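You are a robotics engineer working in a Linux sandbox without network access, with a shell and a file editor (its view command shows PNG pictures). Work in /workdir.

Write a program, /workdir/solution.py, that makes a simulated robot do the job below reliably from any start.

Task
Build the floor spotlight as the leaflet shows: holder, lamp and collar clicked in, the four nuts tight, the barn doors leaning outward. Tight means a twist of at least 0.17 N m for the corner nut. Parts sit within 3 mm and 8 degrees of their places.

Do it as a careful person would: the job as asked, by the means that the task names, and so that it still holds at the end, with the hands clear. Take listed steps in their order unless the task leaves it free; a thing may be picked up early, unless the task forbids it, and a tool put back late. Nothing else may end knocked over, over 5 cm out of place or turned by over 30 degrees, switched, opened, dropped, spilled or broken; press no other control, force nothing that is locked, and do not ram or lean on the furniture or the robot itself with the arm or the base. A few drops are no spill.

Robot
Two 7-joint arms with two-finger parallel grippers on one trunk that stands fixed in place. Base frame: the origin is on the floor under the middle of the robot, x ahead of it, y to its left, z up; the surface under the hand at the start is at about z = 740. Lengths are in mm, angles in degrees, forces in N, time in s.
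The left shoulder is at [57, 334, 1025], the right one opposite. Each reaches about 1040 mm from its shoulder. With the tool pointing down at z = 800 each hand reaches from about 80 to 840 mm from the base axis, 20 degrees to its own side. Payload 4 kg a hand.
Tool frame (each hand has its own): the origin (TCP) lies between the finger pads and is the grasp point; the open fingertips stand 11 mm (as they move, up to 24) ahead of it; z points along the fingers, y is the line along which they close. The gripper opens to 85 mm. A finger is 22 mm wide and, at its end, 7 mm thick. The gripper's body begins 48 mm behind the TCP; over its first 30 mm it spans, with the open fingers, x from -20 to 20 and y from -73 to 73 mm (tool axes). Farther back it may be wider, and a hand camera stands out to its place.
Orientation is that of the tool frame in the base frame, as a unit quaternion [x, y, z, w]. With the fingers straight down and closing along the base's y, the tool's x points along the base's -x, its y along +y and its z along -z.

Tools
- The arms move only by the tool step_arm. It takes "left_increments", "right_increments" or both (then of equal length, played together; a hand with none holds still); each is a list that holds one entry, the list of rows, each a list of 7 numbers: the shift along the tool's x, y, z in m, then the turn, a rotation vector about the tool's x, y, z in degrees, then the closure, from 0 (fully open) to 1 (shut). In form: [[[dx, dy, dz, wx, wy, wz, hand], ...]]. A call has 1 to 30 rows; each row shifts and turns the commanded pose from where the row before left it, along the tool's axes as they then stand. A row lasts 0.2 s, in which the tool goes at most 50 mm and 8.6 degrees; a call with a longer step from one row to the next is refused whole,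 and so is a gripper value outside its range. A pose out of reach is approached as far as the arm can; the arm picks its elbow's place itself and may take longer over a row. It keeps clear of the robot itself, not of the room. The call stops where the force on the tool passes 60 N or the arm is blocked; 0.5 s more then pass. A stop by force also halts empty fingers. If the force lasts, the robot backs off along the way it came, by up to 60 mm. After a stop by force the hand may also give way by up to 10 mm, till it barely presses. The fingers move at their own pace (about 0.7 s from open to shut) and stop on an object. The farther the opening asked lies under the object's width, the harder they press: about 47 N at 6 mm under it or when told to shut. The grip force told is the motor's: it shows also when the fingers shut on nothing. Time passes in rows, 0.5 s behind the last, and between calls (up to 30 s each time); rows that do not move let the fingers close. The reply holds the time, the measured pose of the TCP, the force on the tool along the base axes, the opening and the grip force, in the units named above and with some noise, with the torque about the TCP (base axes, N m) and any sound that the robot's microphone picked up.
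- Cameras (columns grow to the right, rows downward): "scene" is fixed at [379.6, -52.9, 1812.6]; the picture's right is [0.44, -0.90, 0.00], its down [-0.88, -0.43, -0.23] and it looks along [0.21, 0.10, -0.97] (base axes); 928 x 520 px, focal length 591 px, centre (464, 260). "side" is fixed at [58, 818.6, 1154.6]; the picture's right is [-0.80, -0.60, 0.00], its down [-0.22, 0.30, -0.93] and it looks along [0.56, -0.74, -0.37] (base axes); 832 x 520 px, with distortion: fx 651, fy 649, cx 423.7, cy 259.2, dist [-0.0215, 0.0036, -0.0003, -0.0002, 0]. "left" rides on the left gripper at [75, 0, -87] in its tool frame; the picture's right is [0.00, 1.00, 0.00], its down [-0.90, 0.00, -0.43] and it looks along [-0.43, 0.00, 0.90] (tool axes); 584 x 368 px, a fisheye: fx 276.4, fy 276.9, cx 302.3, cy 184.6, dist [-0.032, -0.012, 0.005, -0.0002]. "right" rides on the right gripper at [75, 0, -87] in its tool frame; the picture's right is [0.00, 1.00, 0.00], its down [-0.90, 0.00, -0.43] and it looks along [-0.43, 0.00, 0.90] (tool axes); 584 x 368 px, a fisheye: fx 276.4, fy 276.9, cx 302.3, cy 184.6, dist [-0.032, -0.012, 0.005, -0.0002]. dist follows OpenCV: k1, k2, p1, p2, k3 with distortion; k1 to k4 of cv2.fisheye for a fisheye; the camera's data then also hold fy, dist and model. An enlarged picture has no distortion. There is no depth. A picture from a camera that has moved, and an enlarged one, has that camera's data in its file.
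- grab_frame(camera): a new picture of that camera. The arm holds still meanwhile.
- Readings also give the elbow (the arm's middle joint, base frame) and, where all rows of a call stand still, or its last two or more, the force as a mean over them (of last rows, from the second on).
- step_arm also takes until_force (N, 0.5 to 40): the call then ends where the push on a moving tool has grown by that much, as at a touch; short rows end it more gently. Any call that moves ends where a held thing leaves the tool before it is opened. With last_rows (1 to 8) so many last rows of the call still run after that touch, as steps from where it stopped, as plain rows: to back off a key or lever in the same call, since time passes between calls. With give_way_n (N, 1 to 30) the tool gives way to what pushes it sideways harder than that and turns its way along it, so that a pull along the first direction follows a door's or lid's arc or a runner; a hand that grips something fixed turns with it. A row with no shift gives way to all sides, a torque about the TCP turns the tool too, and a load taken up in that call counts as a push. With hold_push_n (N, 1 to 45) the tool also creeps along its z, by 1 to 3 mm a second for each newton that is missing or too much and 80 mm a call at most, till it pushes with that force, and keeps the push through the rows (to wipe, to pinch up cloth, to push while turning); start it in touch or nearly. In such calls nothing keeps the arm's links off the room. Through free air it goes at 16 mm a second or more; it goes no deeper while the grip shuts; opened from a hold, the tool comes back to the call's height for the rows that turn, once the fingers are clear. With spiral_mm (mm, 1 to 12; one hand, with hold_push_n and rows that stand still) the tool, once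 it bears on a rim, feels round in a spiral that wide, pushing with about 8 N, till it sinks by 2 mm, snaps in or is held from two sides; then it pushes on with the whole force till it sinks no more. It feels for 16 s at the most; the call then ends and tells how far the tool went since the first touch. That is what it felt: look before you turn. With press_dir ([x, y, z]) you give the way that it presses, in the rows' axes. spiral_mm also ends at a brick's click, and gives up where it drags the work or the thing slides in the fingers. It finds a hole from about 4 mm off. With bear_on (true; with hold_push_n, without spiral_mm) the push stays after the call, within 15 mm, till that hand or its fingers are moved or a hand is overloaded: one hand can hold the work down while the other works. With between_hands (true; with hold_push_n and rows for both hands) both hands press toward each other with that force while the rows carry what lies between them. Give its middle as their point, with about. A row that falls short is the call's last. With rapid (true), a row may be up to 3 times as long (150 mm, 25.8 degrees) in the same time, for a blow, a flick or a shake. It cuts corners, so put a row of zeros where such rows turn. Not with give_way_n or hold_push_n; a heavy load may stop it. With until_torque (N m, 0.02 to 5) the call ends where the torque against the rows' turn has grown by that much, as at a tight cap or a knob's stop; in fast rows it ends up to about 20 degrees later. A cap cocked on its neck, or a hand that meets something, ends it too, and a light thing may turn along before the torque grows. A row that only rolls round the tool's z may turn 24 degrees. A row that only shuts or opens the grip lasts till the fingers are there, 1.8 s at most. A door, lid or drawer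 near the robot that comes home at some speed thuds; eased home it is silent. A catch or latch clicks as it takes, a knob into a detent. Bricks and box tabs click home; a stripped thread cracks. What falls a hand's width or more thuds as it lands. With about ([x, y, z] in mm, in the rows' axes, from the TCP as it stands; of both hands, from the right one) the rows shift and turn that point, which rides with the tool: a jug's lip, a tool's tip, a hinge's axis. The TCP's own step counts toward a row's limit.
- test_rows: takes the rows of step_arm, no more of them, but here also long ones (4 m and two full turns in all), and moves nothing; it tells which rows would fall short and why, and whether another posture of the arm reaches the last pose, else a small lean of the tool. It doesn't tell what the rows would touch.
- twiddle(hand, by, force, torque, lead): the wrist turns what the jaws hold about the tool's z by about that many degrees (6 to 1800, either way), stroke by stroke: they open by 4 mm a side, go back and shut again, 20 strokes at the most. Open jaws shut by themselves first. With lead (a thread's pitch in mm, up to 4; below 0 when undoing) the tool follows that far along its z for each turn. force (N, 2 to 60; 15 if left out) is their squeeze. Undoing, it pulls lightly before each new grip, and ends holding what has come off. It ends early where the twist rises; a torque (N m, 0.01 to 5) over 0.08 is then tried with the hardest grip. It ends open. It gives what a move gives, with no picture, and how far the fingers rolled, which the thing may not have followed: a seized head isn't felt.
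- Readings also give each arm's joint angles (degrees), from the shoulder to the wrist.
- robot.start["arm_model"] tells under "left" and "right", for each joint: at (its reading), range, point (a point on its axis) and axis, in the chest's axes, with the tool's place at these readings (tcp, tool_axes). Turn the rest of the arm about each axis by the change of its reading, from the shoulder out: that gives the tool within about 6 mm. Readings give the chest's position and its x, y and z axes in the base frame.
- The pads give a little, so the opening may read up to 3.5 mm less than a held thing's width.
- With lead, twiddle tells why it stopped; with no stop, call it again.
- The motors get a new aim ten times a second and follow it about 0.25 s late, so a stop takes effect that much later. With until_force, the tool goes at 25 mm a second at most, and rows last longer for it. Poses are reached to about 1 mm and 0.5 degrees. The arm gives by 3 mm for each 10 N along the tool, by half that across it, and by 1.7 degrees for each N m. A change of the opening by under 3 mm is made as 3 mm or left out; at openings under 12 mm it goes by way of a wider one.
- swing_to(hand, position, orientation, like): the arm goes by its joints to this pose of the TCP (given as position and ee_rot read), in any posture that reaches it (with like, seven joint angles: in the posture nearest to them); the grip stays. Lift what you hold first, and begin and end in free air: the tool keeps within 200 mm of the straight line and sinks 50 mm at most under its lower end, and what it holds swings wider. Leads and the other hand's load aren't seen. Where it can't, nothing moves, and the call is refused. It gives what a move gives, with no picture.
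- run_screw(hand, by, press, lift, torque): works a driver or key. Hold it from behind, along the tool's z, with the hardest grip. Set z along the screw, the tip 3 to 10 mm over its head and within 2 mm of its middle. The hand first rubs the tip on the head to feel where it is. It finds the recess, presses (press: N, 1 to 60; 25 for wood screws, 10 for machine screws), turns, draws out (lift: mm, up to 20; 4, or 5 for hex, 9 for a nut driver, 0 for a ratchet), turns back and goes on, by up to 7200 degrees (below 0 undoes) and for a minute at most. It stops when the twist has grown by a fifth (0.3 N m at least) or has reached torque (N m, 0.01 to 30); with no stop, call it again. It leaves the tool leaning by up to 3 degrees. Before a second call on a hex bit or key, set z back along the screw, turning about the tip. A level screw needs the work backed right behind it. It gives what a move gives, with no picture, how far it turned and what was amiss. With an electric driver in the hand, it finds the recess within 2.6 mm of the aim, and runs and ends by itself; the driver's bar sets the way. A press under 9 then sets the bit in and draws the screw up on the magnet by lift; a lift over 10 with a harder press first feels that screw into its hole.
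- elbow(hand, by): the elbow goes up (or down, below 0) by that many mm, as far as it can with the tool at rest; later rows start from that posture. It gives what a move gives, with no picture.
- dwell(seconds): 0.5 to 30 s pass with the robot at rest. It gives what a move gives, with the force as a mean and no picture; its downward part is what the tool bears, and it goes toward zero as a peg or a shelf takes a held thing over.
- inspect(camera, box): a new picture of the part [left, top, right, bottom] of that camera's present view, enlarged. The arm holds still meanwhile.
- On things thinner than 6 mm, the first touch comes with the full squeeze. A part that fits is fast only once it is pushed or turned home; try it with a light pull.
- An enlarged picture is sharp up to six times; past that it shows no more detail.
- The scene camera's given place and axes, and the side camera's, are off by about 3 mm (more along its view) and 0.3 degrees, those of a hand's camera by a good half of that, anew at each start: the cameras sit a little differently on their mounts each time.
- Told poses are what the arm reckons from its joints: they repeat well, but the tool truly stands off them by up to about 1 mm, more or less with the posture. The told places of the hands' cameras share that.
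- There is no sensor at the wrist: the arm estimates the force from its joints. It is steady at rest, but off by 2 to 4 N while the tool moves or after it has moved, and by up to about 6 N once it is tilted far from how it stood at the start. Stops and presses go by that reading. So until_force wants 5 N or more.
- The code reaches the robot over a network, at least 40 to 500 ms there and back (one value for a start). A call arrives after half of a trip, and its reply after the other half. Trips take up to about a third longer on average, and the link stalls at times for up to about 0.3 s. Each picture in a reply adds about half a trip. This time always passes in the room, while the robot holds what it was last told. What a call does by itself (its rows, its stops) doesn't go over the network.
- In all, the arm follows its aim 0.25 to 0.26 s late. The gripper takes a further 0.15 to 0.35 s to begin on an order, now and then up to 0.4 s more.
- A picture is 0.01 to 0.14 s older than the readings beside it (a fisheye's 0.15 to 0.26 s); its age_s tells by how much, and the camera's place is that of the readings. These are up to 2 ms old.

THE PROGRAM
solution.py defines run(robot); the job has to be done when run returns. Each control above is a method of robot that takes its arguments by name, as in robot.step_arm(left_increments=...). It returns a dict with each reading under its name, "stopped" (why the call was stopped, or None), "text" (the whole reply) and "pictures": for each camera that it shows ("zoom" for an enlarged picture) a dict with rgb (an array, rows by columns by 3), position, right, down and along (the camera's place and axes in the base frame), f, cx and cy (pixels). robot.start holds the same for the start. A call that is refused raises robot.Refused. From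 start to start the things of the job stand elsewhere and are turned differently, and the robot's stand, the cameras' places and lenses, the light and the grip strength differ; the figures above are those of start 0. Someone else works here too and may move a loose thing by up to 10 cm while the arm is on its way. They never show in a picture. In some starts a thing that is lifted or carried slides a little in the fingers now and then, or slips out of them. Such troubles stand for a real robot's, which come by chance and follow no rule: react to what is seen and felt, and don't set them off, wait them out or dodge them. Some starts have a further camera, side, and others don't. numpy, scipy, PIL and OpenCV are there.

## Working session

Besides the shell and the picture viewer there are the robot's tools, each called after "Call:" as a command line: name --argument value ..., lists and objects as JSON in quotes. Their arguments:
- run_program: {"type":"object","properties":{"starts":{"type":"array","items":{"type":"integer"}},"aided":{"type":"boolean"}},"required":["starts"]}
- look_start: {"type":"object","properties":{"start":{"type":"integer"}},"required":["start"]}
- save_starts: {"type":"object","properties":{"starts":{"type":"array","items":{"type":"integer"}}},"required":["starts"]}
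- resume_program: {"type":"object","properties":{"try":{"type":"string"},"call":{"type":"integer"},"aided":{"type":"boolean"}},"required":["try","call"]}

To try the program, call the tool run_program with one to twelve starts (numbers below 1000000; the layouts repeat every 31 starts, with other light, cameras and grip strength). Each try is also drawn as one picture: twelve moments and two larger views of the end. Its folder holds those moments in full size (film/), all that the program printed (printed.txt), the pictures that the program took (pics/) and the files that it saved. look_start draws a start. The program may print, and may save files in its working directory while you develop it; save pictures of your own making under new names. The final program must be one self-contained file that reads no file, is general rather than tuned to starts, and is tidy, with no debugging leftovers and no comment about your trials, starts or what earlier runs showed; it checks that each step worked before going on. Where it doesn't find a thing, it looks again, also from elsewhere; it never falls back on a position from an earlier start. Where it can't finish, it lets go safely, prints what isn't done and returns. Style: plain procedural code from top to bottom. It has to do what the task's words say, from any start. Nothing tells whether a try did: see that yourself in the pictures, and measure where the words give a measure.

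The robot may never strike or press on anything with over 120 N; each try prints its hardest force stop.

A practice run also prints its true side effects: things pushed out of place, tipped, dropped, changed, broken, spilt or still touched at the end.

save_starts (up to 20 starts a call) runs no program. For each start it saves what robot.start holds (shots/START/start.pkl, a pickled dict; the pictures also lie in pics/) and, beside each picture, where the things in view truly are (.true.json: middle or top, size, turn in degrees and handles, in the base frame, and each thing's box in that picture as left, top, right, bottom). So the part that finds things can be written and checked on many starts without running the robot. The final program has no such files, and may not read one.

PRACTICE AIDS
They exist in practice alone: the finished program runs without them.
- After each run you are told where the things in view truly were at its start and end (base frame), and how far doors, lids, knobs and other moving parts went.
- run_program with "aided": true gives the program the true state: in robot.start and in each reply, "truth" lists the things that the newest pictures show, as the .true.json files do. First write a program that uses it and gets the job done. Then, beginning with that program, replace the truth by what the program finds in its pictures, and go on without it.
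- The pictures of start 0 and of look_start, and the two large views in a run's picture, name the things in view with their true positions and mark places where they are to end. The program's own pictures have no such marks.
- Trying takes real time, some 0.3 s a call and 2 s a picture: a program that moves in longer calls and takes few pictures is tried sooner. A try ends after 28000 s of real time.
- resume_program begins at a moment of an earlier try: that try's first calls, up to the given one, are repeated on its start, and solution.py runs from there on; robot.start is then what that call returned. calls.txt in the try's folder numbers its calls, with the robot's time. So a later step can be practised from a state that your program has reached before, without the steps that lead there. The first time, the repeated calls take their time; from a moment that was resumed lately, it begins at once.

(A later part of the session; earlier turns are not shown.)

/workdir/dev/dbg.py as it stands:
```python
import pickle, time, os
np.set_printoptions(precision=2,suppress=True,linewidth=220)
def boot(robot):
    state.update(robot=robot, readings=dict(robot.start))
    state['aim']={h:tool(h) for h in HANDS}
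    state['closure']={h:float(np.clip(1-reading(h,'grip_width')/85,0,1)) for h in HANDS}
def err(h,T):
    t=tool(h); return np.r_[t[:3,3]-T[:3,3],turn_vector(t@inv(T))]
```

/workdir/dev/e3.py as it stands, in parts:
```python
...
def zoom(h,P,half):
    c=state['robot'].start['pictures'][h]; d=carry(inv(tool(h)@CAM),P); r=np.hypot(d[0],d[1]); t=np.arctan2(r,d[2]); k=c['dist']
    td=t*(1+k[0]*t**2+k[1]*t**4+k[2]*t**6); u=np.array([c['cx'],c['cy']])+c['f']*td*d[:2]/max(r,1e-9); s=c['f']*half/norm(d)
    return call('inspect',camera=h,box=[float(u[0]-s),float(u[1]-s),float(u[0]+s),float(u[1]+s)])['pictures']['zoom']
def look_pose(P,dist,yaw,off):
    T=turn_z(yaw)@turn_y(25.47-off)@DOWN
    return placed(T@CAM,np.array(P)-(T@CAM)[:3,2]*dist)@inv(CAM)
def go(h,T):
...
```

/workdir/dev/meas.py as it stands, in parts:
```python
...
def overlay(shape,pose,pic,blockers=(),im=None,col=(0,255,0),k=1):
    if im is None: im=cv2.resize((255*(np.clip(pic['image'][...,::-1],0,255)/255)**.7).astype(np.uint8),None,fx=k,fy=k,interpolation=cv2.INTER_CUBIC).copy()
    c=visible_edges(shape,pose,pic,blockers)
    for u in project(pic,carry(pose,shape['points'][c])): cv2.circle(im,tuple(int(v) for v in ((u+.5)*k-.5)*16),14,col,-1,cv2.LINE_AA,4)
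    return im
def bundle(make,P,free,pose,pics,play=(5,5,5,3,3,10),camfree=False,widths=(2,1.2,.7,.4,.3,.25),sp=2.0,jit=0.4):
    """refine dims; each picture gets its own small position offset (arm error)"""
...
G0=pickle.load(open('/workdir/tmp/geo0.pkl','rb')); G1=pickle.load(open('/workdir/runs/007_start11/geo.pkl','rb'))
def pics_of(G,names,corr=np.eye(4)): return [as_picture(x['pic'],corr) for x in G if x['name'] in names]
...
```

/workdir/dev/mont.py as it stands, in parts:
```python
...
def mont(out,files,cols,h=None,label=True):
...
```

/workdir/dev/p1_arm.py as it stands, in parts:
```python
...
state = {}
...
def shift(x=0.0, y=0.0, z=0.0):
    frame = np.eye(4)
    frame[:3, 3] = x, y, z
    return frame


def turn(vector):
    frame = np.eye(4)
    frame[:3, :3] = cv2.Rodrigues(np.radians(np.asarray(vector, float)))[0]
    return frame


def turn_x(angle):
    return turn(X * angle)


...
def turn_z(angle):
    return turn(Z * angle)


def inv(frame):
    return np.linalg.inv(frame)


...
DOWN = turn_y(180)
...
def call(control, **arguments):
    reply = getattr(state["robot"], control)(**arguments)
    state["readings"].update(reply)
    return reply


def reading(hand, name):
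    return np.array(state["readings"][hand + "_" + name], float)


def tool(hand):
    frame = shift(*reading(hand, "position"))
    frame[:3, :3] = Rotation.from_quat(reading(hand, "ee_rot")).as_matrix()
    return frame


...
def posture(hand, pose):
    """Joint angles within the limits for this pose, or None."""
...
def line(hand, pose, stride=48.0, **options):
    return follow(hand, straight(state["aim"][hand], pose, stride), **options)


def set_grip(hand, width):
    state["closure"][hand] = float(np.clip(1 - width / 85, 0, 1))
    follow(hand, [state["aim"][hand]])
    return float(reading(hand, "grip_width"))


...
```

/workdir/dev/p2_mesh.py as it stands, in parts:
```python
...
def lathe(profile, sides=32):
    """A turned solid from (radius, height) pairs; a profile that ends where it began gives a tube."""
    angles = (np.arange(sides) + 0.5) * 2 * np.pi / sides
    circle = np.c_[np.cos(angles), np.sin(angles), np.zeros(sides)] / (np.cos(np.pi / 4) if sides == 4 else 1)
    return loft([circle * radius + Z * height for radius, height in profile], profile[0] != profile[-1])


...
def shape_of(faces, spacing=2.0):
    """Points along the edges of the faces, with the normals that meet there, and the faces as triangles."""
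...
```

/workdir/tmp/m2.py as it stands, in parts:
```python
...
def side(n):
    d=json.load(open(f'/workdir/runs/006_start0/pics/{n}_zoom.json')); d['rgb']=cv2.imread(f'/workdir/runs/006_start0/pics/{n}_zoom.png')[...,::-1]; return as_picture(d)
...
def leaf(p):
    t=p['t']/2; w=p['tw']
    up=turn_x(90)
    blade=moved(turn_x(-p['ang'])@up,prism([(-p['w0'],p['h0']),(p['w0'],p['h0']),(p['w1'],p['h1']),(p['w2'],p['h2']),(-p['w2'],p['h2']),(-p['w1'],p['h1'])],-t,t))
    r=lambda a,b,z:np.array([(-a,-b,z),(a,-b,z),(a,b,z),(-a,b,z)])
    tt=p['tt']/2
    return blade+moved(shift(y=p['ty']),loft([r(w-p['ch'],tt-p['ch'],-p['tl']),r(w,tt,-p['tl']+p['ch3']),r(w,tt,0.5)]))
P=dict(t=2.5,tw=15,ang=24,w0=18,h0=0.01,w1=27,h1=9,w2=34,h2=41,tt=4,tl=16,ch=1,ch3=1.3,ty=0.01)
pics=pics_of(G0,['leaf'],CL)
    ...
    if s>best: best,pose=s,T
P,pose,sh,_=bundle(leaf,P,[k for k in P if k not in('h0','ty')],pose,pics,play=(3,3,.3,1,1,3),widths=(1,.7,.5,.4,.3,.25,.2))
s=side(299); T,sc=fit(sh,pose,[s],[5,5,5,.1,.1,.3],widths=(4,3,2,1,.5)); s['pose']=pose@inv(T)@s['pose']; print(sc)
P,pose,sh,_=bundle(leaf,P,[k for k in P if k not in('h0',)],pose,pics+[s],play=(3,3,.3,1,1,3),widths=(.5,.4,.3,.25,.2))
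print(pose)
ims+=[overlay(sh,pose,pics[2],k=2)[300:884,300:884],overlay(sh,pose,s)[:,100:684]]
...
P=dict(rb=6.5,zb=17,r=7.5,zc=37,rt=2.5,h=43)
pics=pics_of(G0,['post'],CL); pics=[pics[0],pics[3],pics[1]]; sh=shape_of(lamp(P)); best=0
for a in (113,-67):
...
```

View /workdir/tmp/m.png

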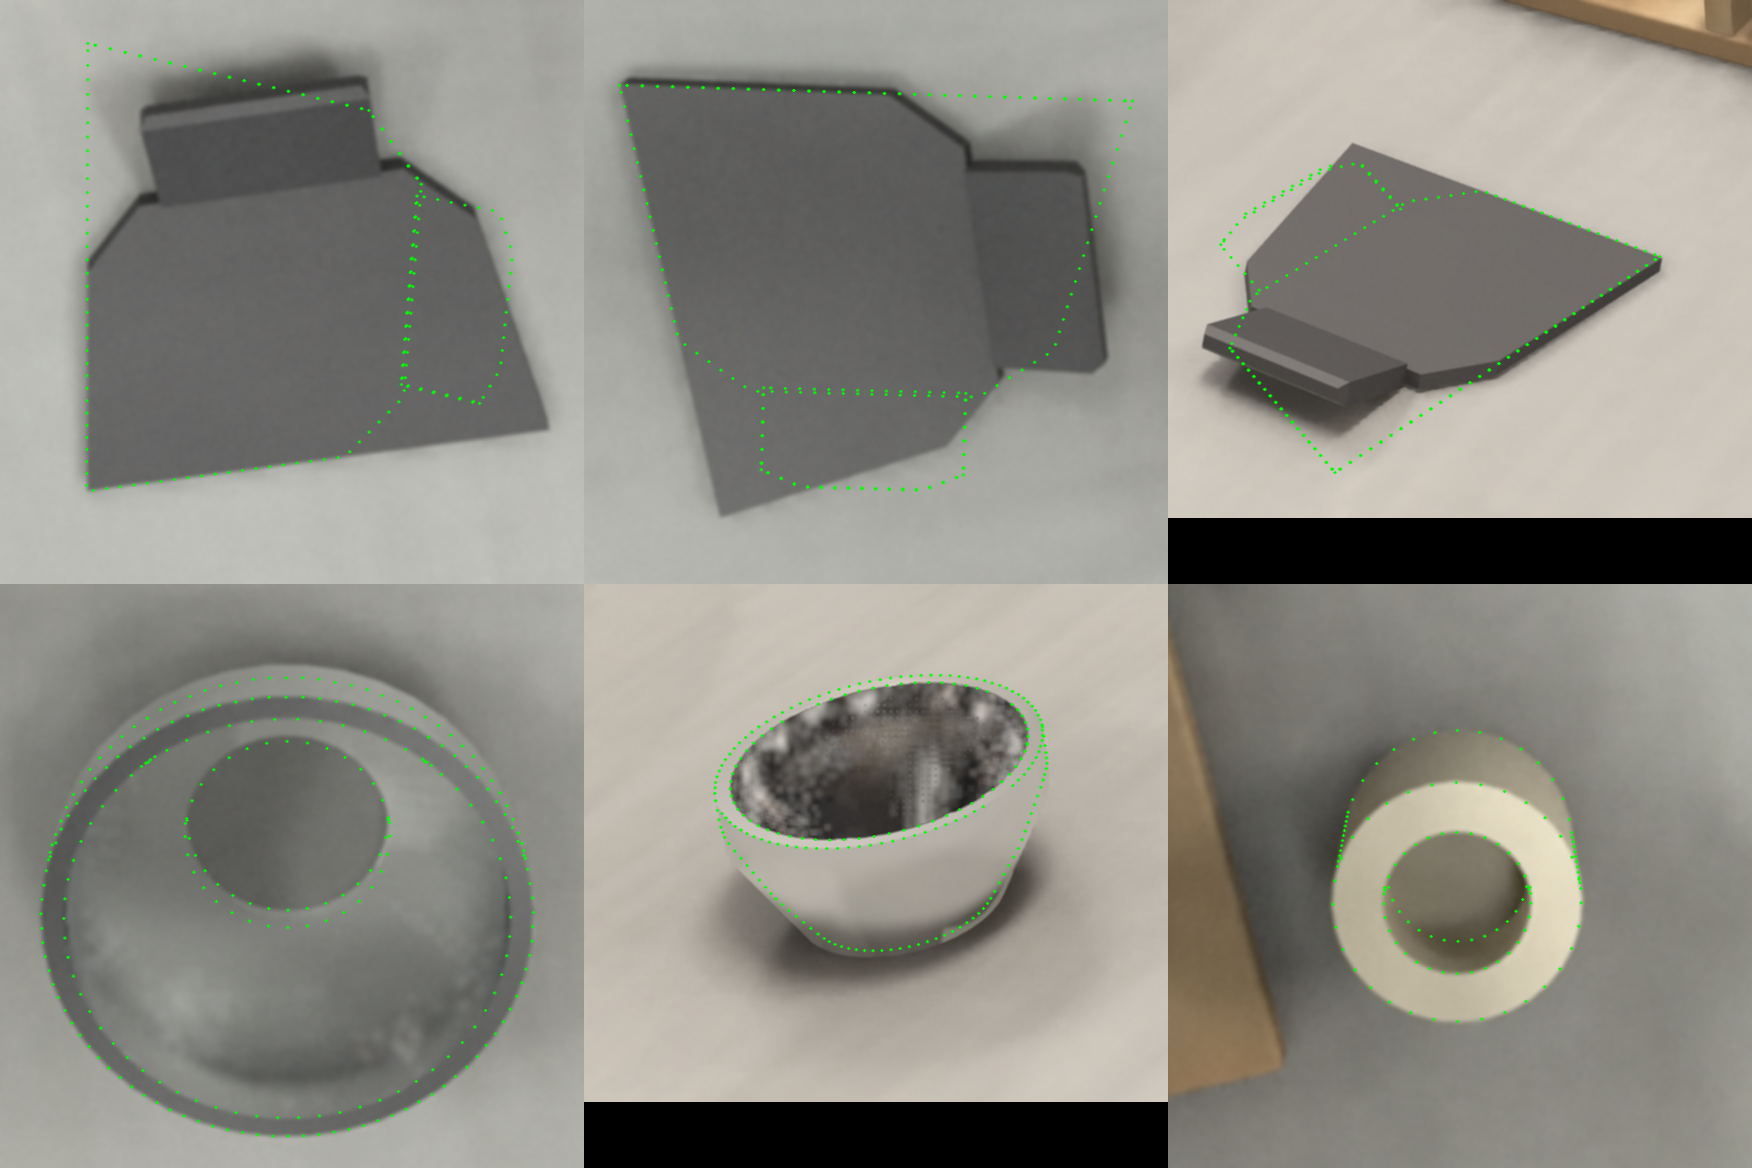

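```bash
cd /workdir; python3 - <<'EOF'
s=open('tmp/m2.py').read()
s=s.replace("h2=41,","h2=43.5,").replace("[k for k in P if k not in('h0','ty')],pose,pics,play=(3,3,.3,1,1,3),widths=(1,.7,.5,.4,.3,.25,.2))","['h2','tl','w0','w1','h1'],pose,pics,play=(3,3,.1,.1,.1,3),widths=(1,.7,.5,.4,.3,.25,.2))")
s=s.replace("widths=(.5,.4,.3,.25,.2))\nprint(pose)","widths=(.25,.2,.2,.15))\nprint(pose)").replace("pics=[pics[0],pics[3],pics[1]]","pics=[pics[0],pics[3]]")
open('tmp/m2.py','w').write(s)
EOF
python3 tmp/m2.py && echo ok
```

```text
9 0.10452659400370824
-171 0.5847332306128561
h2=42.68(0.04) tl=18.16(0.06) w0=19.42(0.11) w1=27.08(0.05) h1=7.50(0.14)
  pose [490.59 501.17 741.33] [  -7.19   94.31 -144.59] cam [ 0.  0.  0. -0.  0.  0.]  off rms [0.06 0.14 0.38] score 0.47
0.5516560845359991
t=2.56(0.06) tw=14.96(0.03) ang=25.46(0.49) w0=18.91(0.08) w1=27.09(0.04) h1=7.82(0.09) w2=34.11(0.04) h2=42.73(0.05) tt=4.14(0.25) tl=17.86(0.07) ch=0.29(0.17) ch3=0.78(0.57) ty=-0.17(0.13)
  pose [490.61 501.2  741.5 ] [  -7.22   93.35 -145.23] cam [-0. -0.  0. -0. -0.  0.]  off rms [0.06 0.09 0.13] score 0.49
[[ -0.99   0.06   0.14 490.61]
 [ -0.15  -0.41  -0.9  501.2 ]
 [  0.    -0.91   0.42 741.5 ]
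 [  0.     0.     0.     1.  ]]
113 0.28831156965938814
-67 0.5463784452743073
rb=6.46(0.06) zb=15.95(0.09) r=7.53(0.05) zc=38.08(0.15) rt=1.84(0.36) h=43.03(0.22)
  pose [738.52 194.15 747.52] [ 50.25  80.05 -49.76] cam [-0. -0. -0.  0. -0.  0.]  off rms [0.02 0.05 0.01] score 0.55
t=7.57(0.05) h=13.45(0.05) b=28.79(0.02) hx=47.58(0.02) hr=3.92(0.02) r=24.15(0.03)
  pose [ 640.39 -252.01  747.45] [ -4.63   5.41 104.52] cam [ 1.57 -0.22  1.09  0.07  0.23 -0.16] [0.35 0.42 0.54 0.03 0.07 0.08] off rms [0.09 0.17 0.34] score 0.68
rs=22.93(0.13) zs=7.29(0.14) h=19.36(0.13) ri=22.39(0.02)
  pose [ 726.75 -386.47  739.62] [-0. -0.  0.] cam [-0.03  0.61 -0.61  0.13 -0.08 -0.  ] [0.63 0.34 0.32 0.06 0.18 0.12] off rms [0.35 0.42 1.17] score 0.72
0 0.44298726457844684
90 0.37700188858183264
180 0.37141628902918083
270 0.35967916309228376
a=28.72(0.27) t=4.04(0.06) w=9.88(0.10) y0=-27.47(0.26) y1=-23.63(0.22) h=24.07(0.23) r=22.63(0.21)
  pose [ 434.38 -299.69  739.39] [  0.13   0.08 174.75] cam [ 0.31  0.85 -0.32  0.08 -0.02  0.16] [0.46 0.34 1.91 0.05 0.12 0.09] off rms [0.6  0.4  0.31] score 0.73
rs=25.04(0.13) zs=3.38(0.11) h=20.47(0.09) ri=21.95(0.03)
  pose [448.76 283.51 739.97] [-0.  0.  0.] cam [-0.26 -1.49 -4.7   0.15  0.12  0.12] [0.58 0.41 0.37 0.08 0.15 0.13] off rms [0.14 0.16 0.17] score 0.79
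ok
```

View /workdir/tmp/m.png

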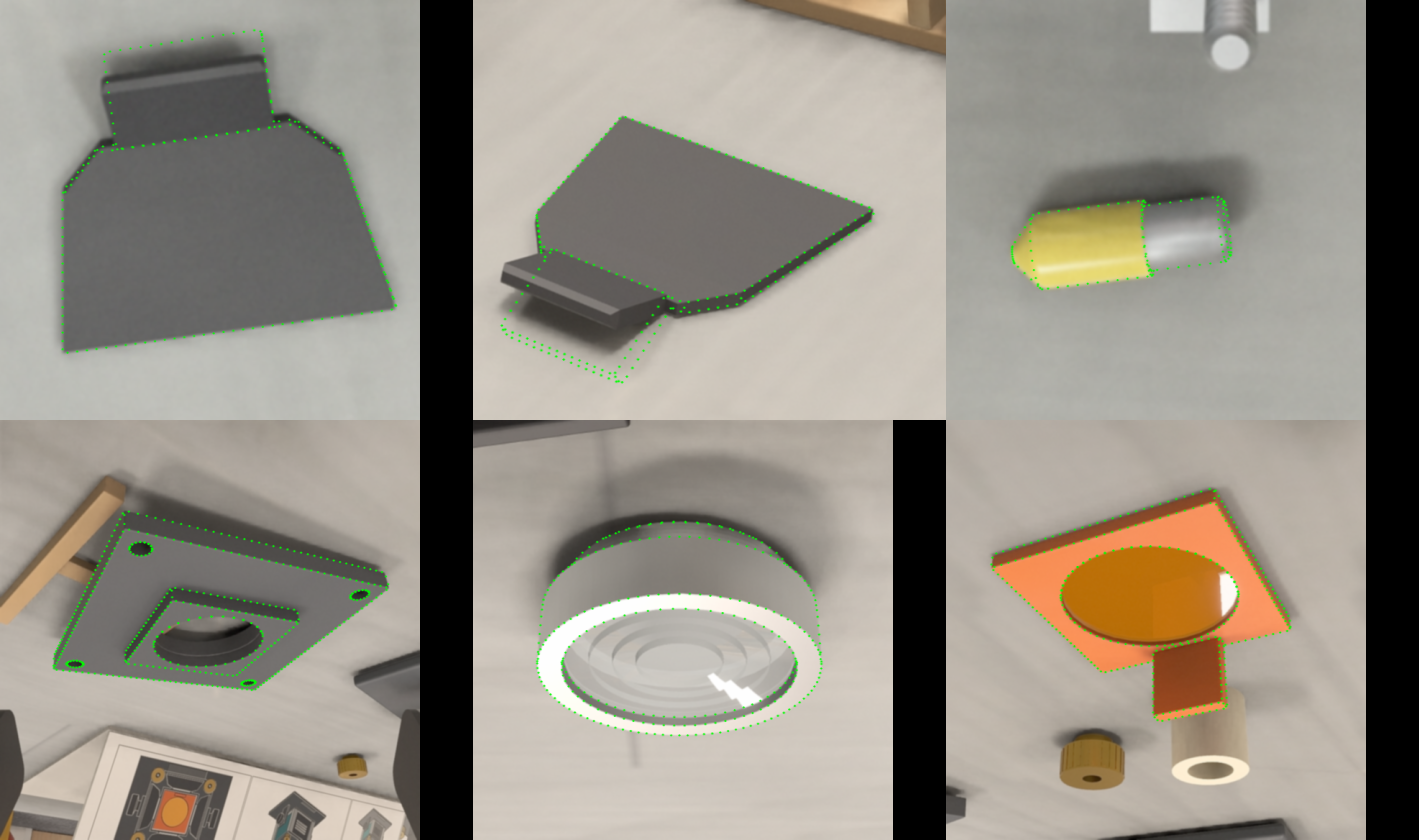

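```bash
cd /workdir
cat > tmp/m3.py <<'EOF'
src=open('/workdir/tmp/m2.py').read()
exec(src[:src.index("P=dict(t=2.5")])
P=dict(t=2.6,tw=15,ang=24,w0=19,h0=0.01,w1=27,h1=8,w2=34,h2=42.7,tt=4,tl=15,ch=1,ch3=1.3,ty=0.01)
pics=pics_of(G0,['leaf'],CL)
sh=shape_of(leaf(P))
pose=shift(490.6,501.2,741.3)@turn_z(9)@turn_x(114)
P,pose,sh,_=bundle(leaf,P,['h2','tl'],pose,pics,play=(3,3,.1,.1,.1,3),widths=(.7,.5,.4,.3,.25,.2))
s=side(299); T,sc=fit(sh,pose,[s],[5,5,5,.1,.1,.3],widths=(3,2,1,.5,.3)); s['pose']=pose@inv(T)@s['pose']; print(sc)
P,pose,sh,_=bundle(leaf,P,[k for k in P if k not in('h0',)],pose,pics+[s,s],play=(3,3,.1,.1,.1,3),widths=(.3,.25,.2,.2,.15))
ims+=[overlay(sh,pose,s)[:,100:684]]
def nut(p): return lathe([(p['rs'],0),(p['rs'],p['zs']),(p['r'],p['zs']),(p['r'],p['h']),(p['ri'],p['h']),(p['ri'],2)],24)
P=dict(rs=8,zs=4,r=12,h=15,ri=3.3); pics=pics_of(G0,['nuts']); 
p=pics[0]; ray=p['pose'][:3,:3]@np.r_[(np.array([153,281])-p['centre'])/p['f'],1]; q=p['pose'][:3,3]+ray*(755-p['pose'][2,3])/ray[2]
P,pose,sh,C=bundle(nut,P,list(P),shift(q[0],q[1],740),pics,play=(3,3,.01,.01,.01,.01),camfree=True,widths=(3,2,1.5,1,.7,.5,.3))
pics=pics_of(G1,['filter'],shift(1.7,.4,.7)@turn([.14,.2,-.1])); p=pics[0]; ray=p['pose'][:3,:3]@np.r_[(np.array([203,498])-p['centre'])/p['f'],1]; q=p['pose'][:3,3]+ray*(755-p['pose'][2,3])/ray[2]
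P,pose,sh,C=bundle(nut,P,['rs','zs','h'],shift(q[0],q[1],740),pics[:1],play=(3,3,.3,.01,.01,.01),widths=(1.5,1,.7,.5,.3))
ims+=[overlay(sh,pose,pics[0],k=3)[1168:,300:884]]
def rack(p):
    f=box(-p['a'],p['a'],-p['b'],p['b'],0,p['t'])
    for k in range(4):
        y=(k-1.5)*p['pitch']
        f+=box(-p['w'],p['w'],y+p['g'],y+p['g']+p['c'],p['t'],p['h'])+box(-p['w'],p['w'],y-p['g']-p['c'],y-p['g'],p['t'],p['h'])
    return f
P=dict(a=26,b=88,t=6,pitch=42,w=25,g=2.5,c=5,h=19); pics=pics_of(G0,['rack'],CL); sh=shape_of(rack(P),4)
best=0
for dx in range(-15,16,5):
  for dy in range(-15,16,5):
    T,s=fit(sh,shift(512+dx,367+dy,740)@turn_z(-77),pics[:2],[5,5,.1,.1,.1,1],widths=(2,1))
    if s>best: best,pose=s,T
P,pose,sh,C=bundle(rack,P,list(P),pose,pics,play=(3,3,.1,.01,.01,1),widths=(2.5,2,1.5,1,.7,.5,.3),sp=4.1)
ims+=[overlay(sh,pose,pics[3])]
P=dict(a=36,b=88,t=6,pitch=42,w=35,g=2,c=5,h=31); pics=pics_of(G0,['panels'],CL)
def rp(p): return rack(p)+[f for k in range(4) for f in box(-p['pw'],p['pw'],(k-1.5)*p['pitch']-p['pt'],(k-1.5)*p['pitch']+p['pt'],6,p['ph'])]
P.update(pw=42.5,pt=1.5,ph=85)
P,pose,sh,C=bundle(rp,P,[k for k in P if k!='pt'],shift(534.5,264,740)@turn_z(-77),pics,play=(1,1,.1,.01,.01,1),widths=(2.5,2,1.5,1,.7,.5,.3),sp=4.1)
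ims+=[overlay(sh,pose,pics[4])]
mont('/workdir/tmp/m.png',ims,4,440)
EOF
python3 tmp/m3.py
```

```text
h2=43.34(0.05) tl=16.61(0.05)
  pose [490.46 501.81 741.39] [114.12   8.67   5.51] cam [ 0. -0.  0.  0. -0. -0.]  off rms [0.06 0.16 0.19] score 0.53
0.8272033892487268
t=2.62(0.05) tw=15.01(0.02) ang=24.19(0.13) w0=17.60(0.08) w1=27.01(0.04) h1=9.21(0.09) w2=34.04(0.03) h2=44.58(0.05) tt=4.14(0.05) tl=15.68(0.04) ch=0.99(0.03) ch3=1.69(0.10) ty=0.82(0.06)
  pose [490.23 503.09 741.34] [114.04   8.7    5.51] cam [ 0.  0. -0. -0. -0.  0.]  off rms [0.08 0.09 0.14] score 0.58
rs=8.00(2.00) zs=4.79(0.51) r=11.24(0.10) h=14.55(0.46) ri=3.16(0.04)
  pose [ 579.3  -142.29  740.  ] [ 0.  0. -0.] cam [ 1.53 -0.35 -0.09 -0.11  0.12 -0.02] [0.86 0.91 1.98 0.2  0.2  0.24] off rms [0.11 0.1  0.08] score 0.73
rs=6.58(0.21) zs=6.26(0.22) h=15.87(0.18)
  pose [ 497.54 -231.14  739.8 ] [-0.  0. -0.] cam [ 0.  0. -0. -0. -0. -0.]  off rms [0. 0. 0.] score 0.70
a=24.99(0.04) b=92.05(0.09) t=5.72(0.10) pitch=43.14(0.04) w=24.89(0.05) g=0.00(0.03) c=7.53(0.05) h=20.46(0.13)
  pose [510.99 382.53 740.02] [ -0.03   0.03 -76.59] cam [ 0. -0. -0.  0.  0.  0.]  off rms [0.09 0.27 0.24] score 0.20
a=35.00(0.04) b=88.89(0.06) t=5.38(0.10) pitch=42.07(0.03) w=34.93(0.04) g=2.07(0.03) c=5.83(0.03) h=29.65(0.10) pw=42.22(0.03) ph=84.75(0.09)
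  pose [534.62 264.51 740.05] [  0.01  -0.   -76.55] cam [ 0. -0. -0.  0.  0. -0.]  off rms [0.25 0.25 0.28] score 0.48
```

View /workdir/tmp/m.png

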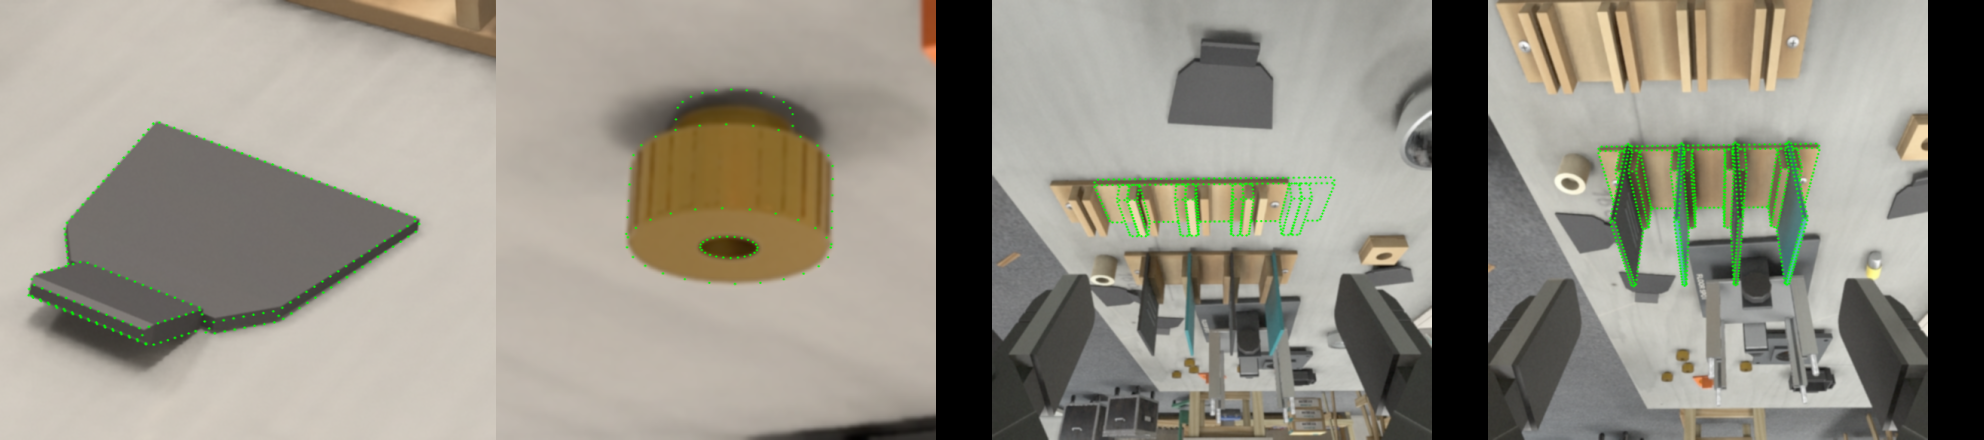

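```bash
cd /workdir
cat > dev/e4.py <<'EOF'
src=open('/workdir/dev/e3.py').read(); exec(src[:src.index('def run')])
def run(robot):
    boot(robot); out=[]; h='left'
    T=shift(420,400,980)@turn_z(-143+90)@DOWN
    go(h,T)
    for yaw,ws in ((-143+90,(85,)),(-143,(85,40,3))):
        go(h,shift(420,400,980)@turn_z(yaw)@DOWN)
        for w in ws:
            set_grip(h,w); call('dwell',seconds=.5)
            out.append(dict(name='hand',pic=call('inspect',camera='side',box=[200,30,620,300])['pictures']['zoom'],pose=tool(h),w=reading(h,'grip_width')))
    go(h,shift(560,600,860)@turn_z(-60)@DOWN)
    for w in (85,60,40,25,12,0):
        set_grip(h,w); call('dwell',seconds=.5)
        out.append(dict(name='fingers',pic=zoom(h,tool(h)[:3,3],55 if w>50 else 40),pose=tool(h),w=reading(h,'grip_width')))
    for w in (0,30,58,85):
        set_grip(h,w); line(h,shift(560,600,775)@turn_z(-60)@DOWN)
        r=line(h,shift(560,600,740)@turn_z(-60)@DOWN,3,until_force=6)
        print('touch',w,reading(h,'grip_width'),tool(h)[:3,3],reading(h,'ft_force'),r['stopped'],r['time'])
        r=call('dwell',seconds=.5); print('   ',tool(h)[:3,3],reading(h,'mean force'))
        a=tool(h); r=line(h,shift(z=10)@a); print('   up10',tool(h)[:3,3]-a[:3,3],reading(h,'ft_force'))
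    go(h,shift(230,480,1080)@turn_z(-45)@DOWN)
    h='right'
    for yaw,off in ((60,45),(100,40),(-60,55),(20,50),(170,25)):
        C=np.array([800,-215,755.]); T=look_pose(C,200,yaw,off)
        if posture(h,T) is not None and go(h,T): out.append(dict(name='collar',pic=zoom(h,C,65),pose=tool(h)))
    pickle.dump(out,open('geo.pkl','wb'))
    go(h,shift(230,-480,1080)@turn_z(45)@DOWN)
    h='left'; C=shift(624,108.5,740)@turn_z(-72.3)
    G=C@shift(0,0,34+25.5)@turn_z(180)@DOWN
    set_grip(h,25); go(h,shift(z=120)@G)
    r=line(h,G,20,until_force=8); print(r['stopped'],err(h,G)); print(set_grip(h,0),reading(h,'finger_force'))
    for k in range(4):
        r=line(h,shift(0,-20,0)@state['aim'][h],10); print(r['stopped'],tool(h)[:3,3],reading(h,'ft_force'),reading(h,'torque'),reading(h,'grip_width'))
    set_grip(h,25); line(h,shift(z=130)@state['aim'][h])
EOF
cat dev/p1_arm.py dev/dbg.py dev/e4.py > solution.py
```

```text
(no output)
```

Call:
run_program --starts '[0]' --aided true

```text
start 0: the program crashed; ended at 32 s after 20 calls; force stops 0; side effects: none; picture: runs/008_start0/film.png
truly, at the start (base frame, mm): spotlight chassis middle [624.0, 108.0, 806.0], turned -72.0 degrees; reflector middle [621.0, 503.0, 755.0], turned 59.0 degrees; spill ring middle [886.0, 372.0, 750.0], turned 56.0 degrees; louvred panel middle [473.0, 249.0, 786.0], turned -77.0 degrees; plain panel middle [514.0, 259.0, 786.0], turned -77.0 degrees; louvred panel middle [555.0, 269.0, 786.0], turned -77.0 degrees; plain panel middle [596.0, 278.0, 786.0], turned -77.0 degrees; lens mount middle [743.0, -72.0, 755.0], turned -77.0 degrees; stepped lens middle [799.0, 79.0, 749.0], turned 167.0 degrees; amber filter middle [658.0, -283.0, 752.0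], turned -155.0 degrees; barn door leaf middle [437.0, 162.0, 744.0], turned -72.0 degrees; barn door leaf middle [733.0, 290.0, 744.0], turned 31.0 degrees; barn door leaf middle [499.0, 63.0, 744.0], turned -175.0 degrees; barn door leaf middle [493.0, 487.0, 744.0], turned 9.0 degrees; lamp holder middle [421.0, 254.0, 752.0], turned -21.0 degrees; lamp capsule middle [747.0, 174.0, 747.0], turned 23.0 degrees
truly, at the end (base frame, mm): spotlight chassis middle [624.0, 108.0, 806.0], turned -72.0 degrees; reflector middle [621.0, 503.0, 755.0], turned 59.0 degrees; spill ring middle [886.0, 372.0, 750.0], turned 56.0 degrees; louvred panel middle [473.0, 249.0, 786.0], turned -77.0 degrees; plain panel middle [514.0, 259.0, 786.0], turned -77.0 degrees; louvred panel middle [555.0, 269.0, 786.0], turned -77.0 degrees; plain panel middle [596.0, 278.0, 786.0], turned -77.0 degrees; lens mount middle [743.0, -72.0, 755.0], turned -77.0 degrees; stepped lens middle [799.0, 79.0, 749.0], turned 167.0 degrees; amber filter middle [658.0, -283.0, 752.0], turned -155.0 degrees; barn door leaf middle [437.0, 162.0, 744.0], turned -72.0 degrees; barn door leaf middle [733.0, 290.0, 744.0], turned 31.0 degrees; barn door leaf middle [499.0, 63.0, 744.0], turned -175.0 degrees; barn door leaf middle [493.0, 487.0, 744.0], turned 9.0 degrees; lamp holder middle [421.0, 254.0, 752.0], turned -21.0 degrees; lamp capsule middle [747.0, 174.0, 747.0], turned 23.0 degrees
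17 None [0.4  0.2  0.   0.05 0.1  0.13] [ 55.  12.  75.   2. -25.   6.  29.] 5.8 5.8
1 None [ 0.4   0.2   0.    0.1  -0.05 -0.08] [ 55.  12.  75.   2. -25.   6.  29.] 1.1 1.1
5 None [ 0.5   0.5   0.    0.07  0.15 -0.38] [ 7.  0.  8. -0. -2.  0.  3.] 2.7 2.8
9 None [ 1.    0.    0.7  -0.21 -0.14 -0.1 ] [ 23.   6.  47.   1. -37.   8.  26.] 6.3 6.2
Traceback (most recent call last):
  File "solution.py", line 220, in run
    out.append(dict(name='fingers',pic=zoom(h,tool(h)[:3,3],55 if w>50 else 40),pose=tool(h),w=reading(h,'grip_width')))
                                       ~~~~^^^^^^^^^^^^^^^^^^^^^^^^^^^^^^^^^^^^
  File "<string>", line 5, in zoom
  File "solution.py", line 91, in call
    reply = getattr(state["robot"], control)(**arguments)
Refused: 390.55166716720214 is not a number from 0 to 368
```

```bash
cd /workdir && ls -la . dev tmp runs | head -120
```

```text
.:
total 48
drwxr-xr-x  8 agent agent 4096 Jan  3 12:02 .
drwxr-xr-x 22 root  root  4096 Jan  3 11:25 ..
drwxr-xr-x  2 agent agent 4096 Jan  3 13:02 dev
drwxr-xr-x  2 agent agent 4096 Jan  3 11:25 pics
drwxr-xr-x  8 agent agent 4096 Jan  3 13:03 runs
drwxr-xr-x 36 agent agent 4096 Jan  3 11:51 shots
-rw-r--r--  1 agent agent 9104 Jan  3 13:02 solution.py
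drwxr-xr-x  3 agent agent 4096 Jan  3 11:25 start0
drwxr-xr-x  2 agent agent 4096 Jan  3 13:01 tmp

dev:
total 68
drwxr-xr-x 2 agent agent 4096 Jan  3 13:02 .
drwxr-xr-x 8 agent agent 4096 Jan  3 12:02 ..
-rw-r--r-- 1 agent agent  374 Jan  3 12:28 dbg.py
-rw-r--r-- 1 agent agent 1430 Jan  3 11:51 e1.py
-rw-r--r-- 1 agent agent 2855 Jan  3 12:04 e2.py
-rw-r--r-- 1 agent agent 3585 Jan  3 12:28 e3.py
-rw-r--r-- 1 agent agent 2099 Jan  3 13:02 e4.py
-rw-r--r-- 1 agent agent 1116 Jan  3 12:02 kin_test.py
-rw-r--r-- 1 agent agent 4417 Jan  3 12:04 lib0.py
-rw-r--r-- 1 agent agent 3704 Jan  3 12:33 meas.py
-rw-r--r-- 1 agent agent  737 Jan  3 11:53 mont.py
-rw-r--r-- 1 agent agent 6631 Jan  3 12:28 p1_arm.py
-rw-r--r-- 1 agent agent 9086 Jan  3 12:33 p2_mesh.py

runs:
total 32
drwxr-xr-x 8 agent agent 4096 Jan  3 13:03 .
drwxr-xr-x 8 agent agent 4096 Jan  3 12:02 ..
drwxr-xr-x 4 agent agent 4096 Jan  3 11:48 003_start3
drwxr-xr-x 4 agent agent 4096 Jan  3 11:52 005_start0
drwxr-xr-x 4 agent agent 4096 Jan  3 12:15 006_start0
drwxr-xr-x 4 agent agent 4096 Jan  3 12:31 007_start11
drwxr-xr-x 4 agent agent 4096 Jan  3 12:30 007_start16
drwxr-xr-x 4 agent agent 4096 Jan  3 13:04 008_start0

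tmp:
total 58976
drwxr-xr-x 2 agent agent     4096 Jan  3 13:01 .
drwxr-xr-x 8 agent agent     4096 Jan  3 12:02 ..
-rw-r--r-- 1 agent agent      196 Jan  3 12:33 c0left.pkl
-rw-r--r-- 1 agent agent 44020035 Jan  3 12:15 geo0.pkl
-rw-r--r-- 1 agent agent   838970 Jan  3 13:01 m.png
-rw-r--r-- 1 agent agent      804 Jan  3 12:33 m1.py
-rw-r--r-- 1 agent agent     4273 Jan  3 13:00 m2.py
-rw-r--r-- 1 agent agent     2631 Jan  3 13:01 m3.py
-rw-r--r-- 1 agent agent  3080609 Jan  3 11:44 sc0.png
-rw-r--r-- 1 agent agent  3186511 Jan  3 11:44 sc12.png
-rw-r--r-- 1 agent agent  2968000 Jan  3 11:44 sc16.png
-rw-r--r-- 1 agent agent  3118138 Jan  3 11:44 sc4.png
-rw-r--r-- 1 agent agent  3130380 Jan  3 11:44 sc8.png
-rw-r--r-- 1 agent agent      323 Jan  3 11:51 tr.py
```

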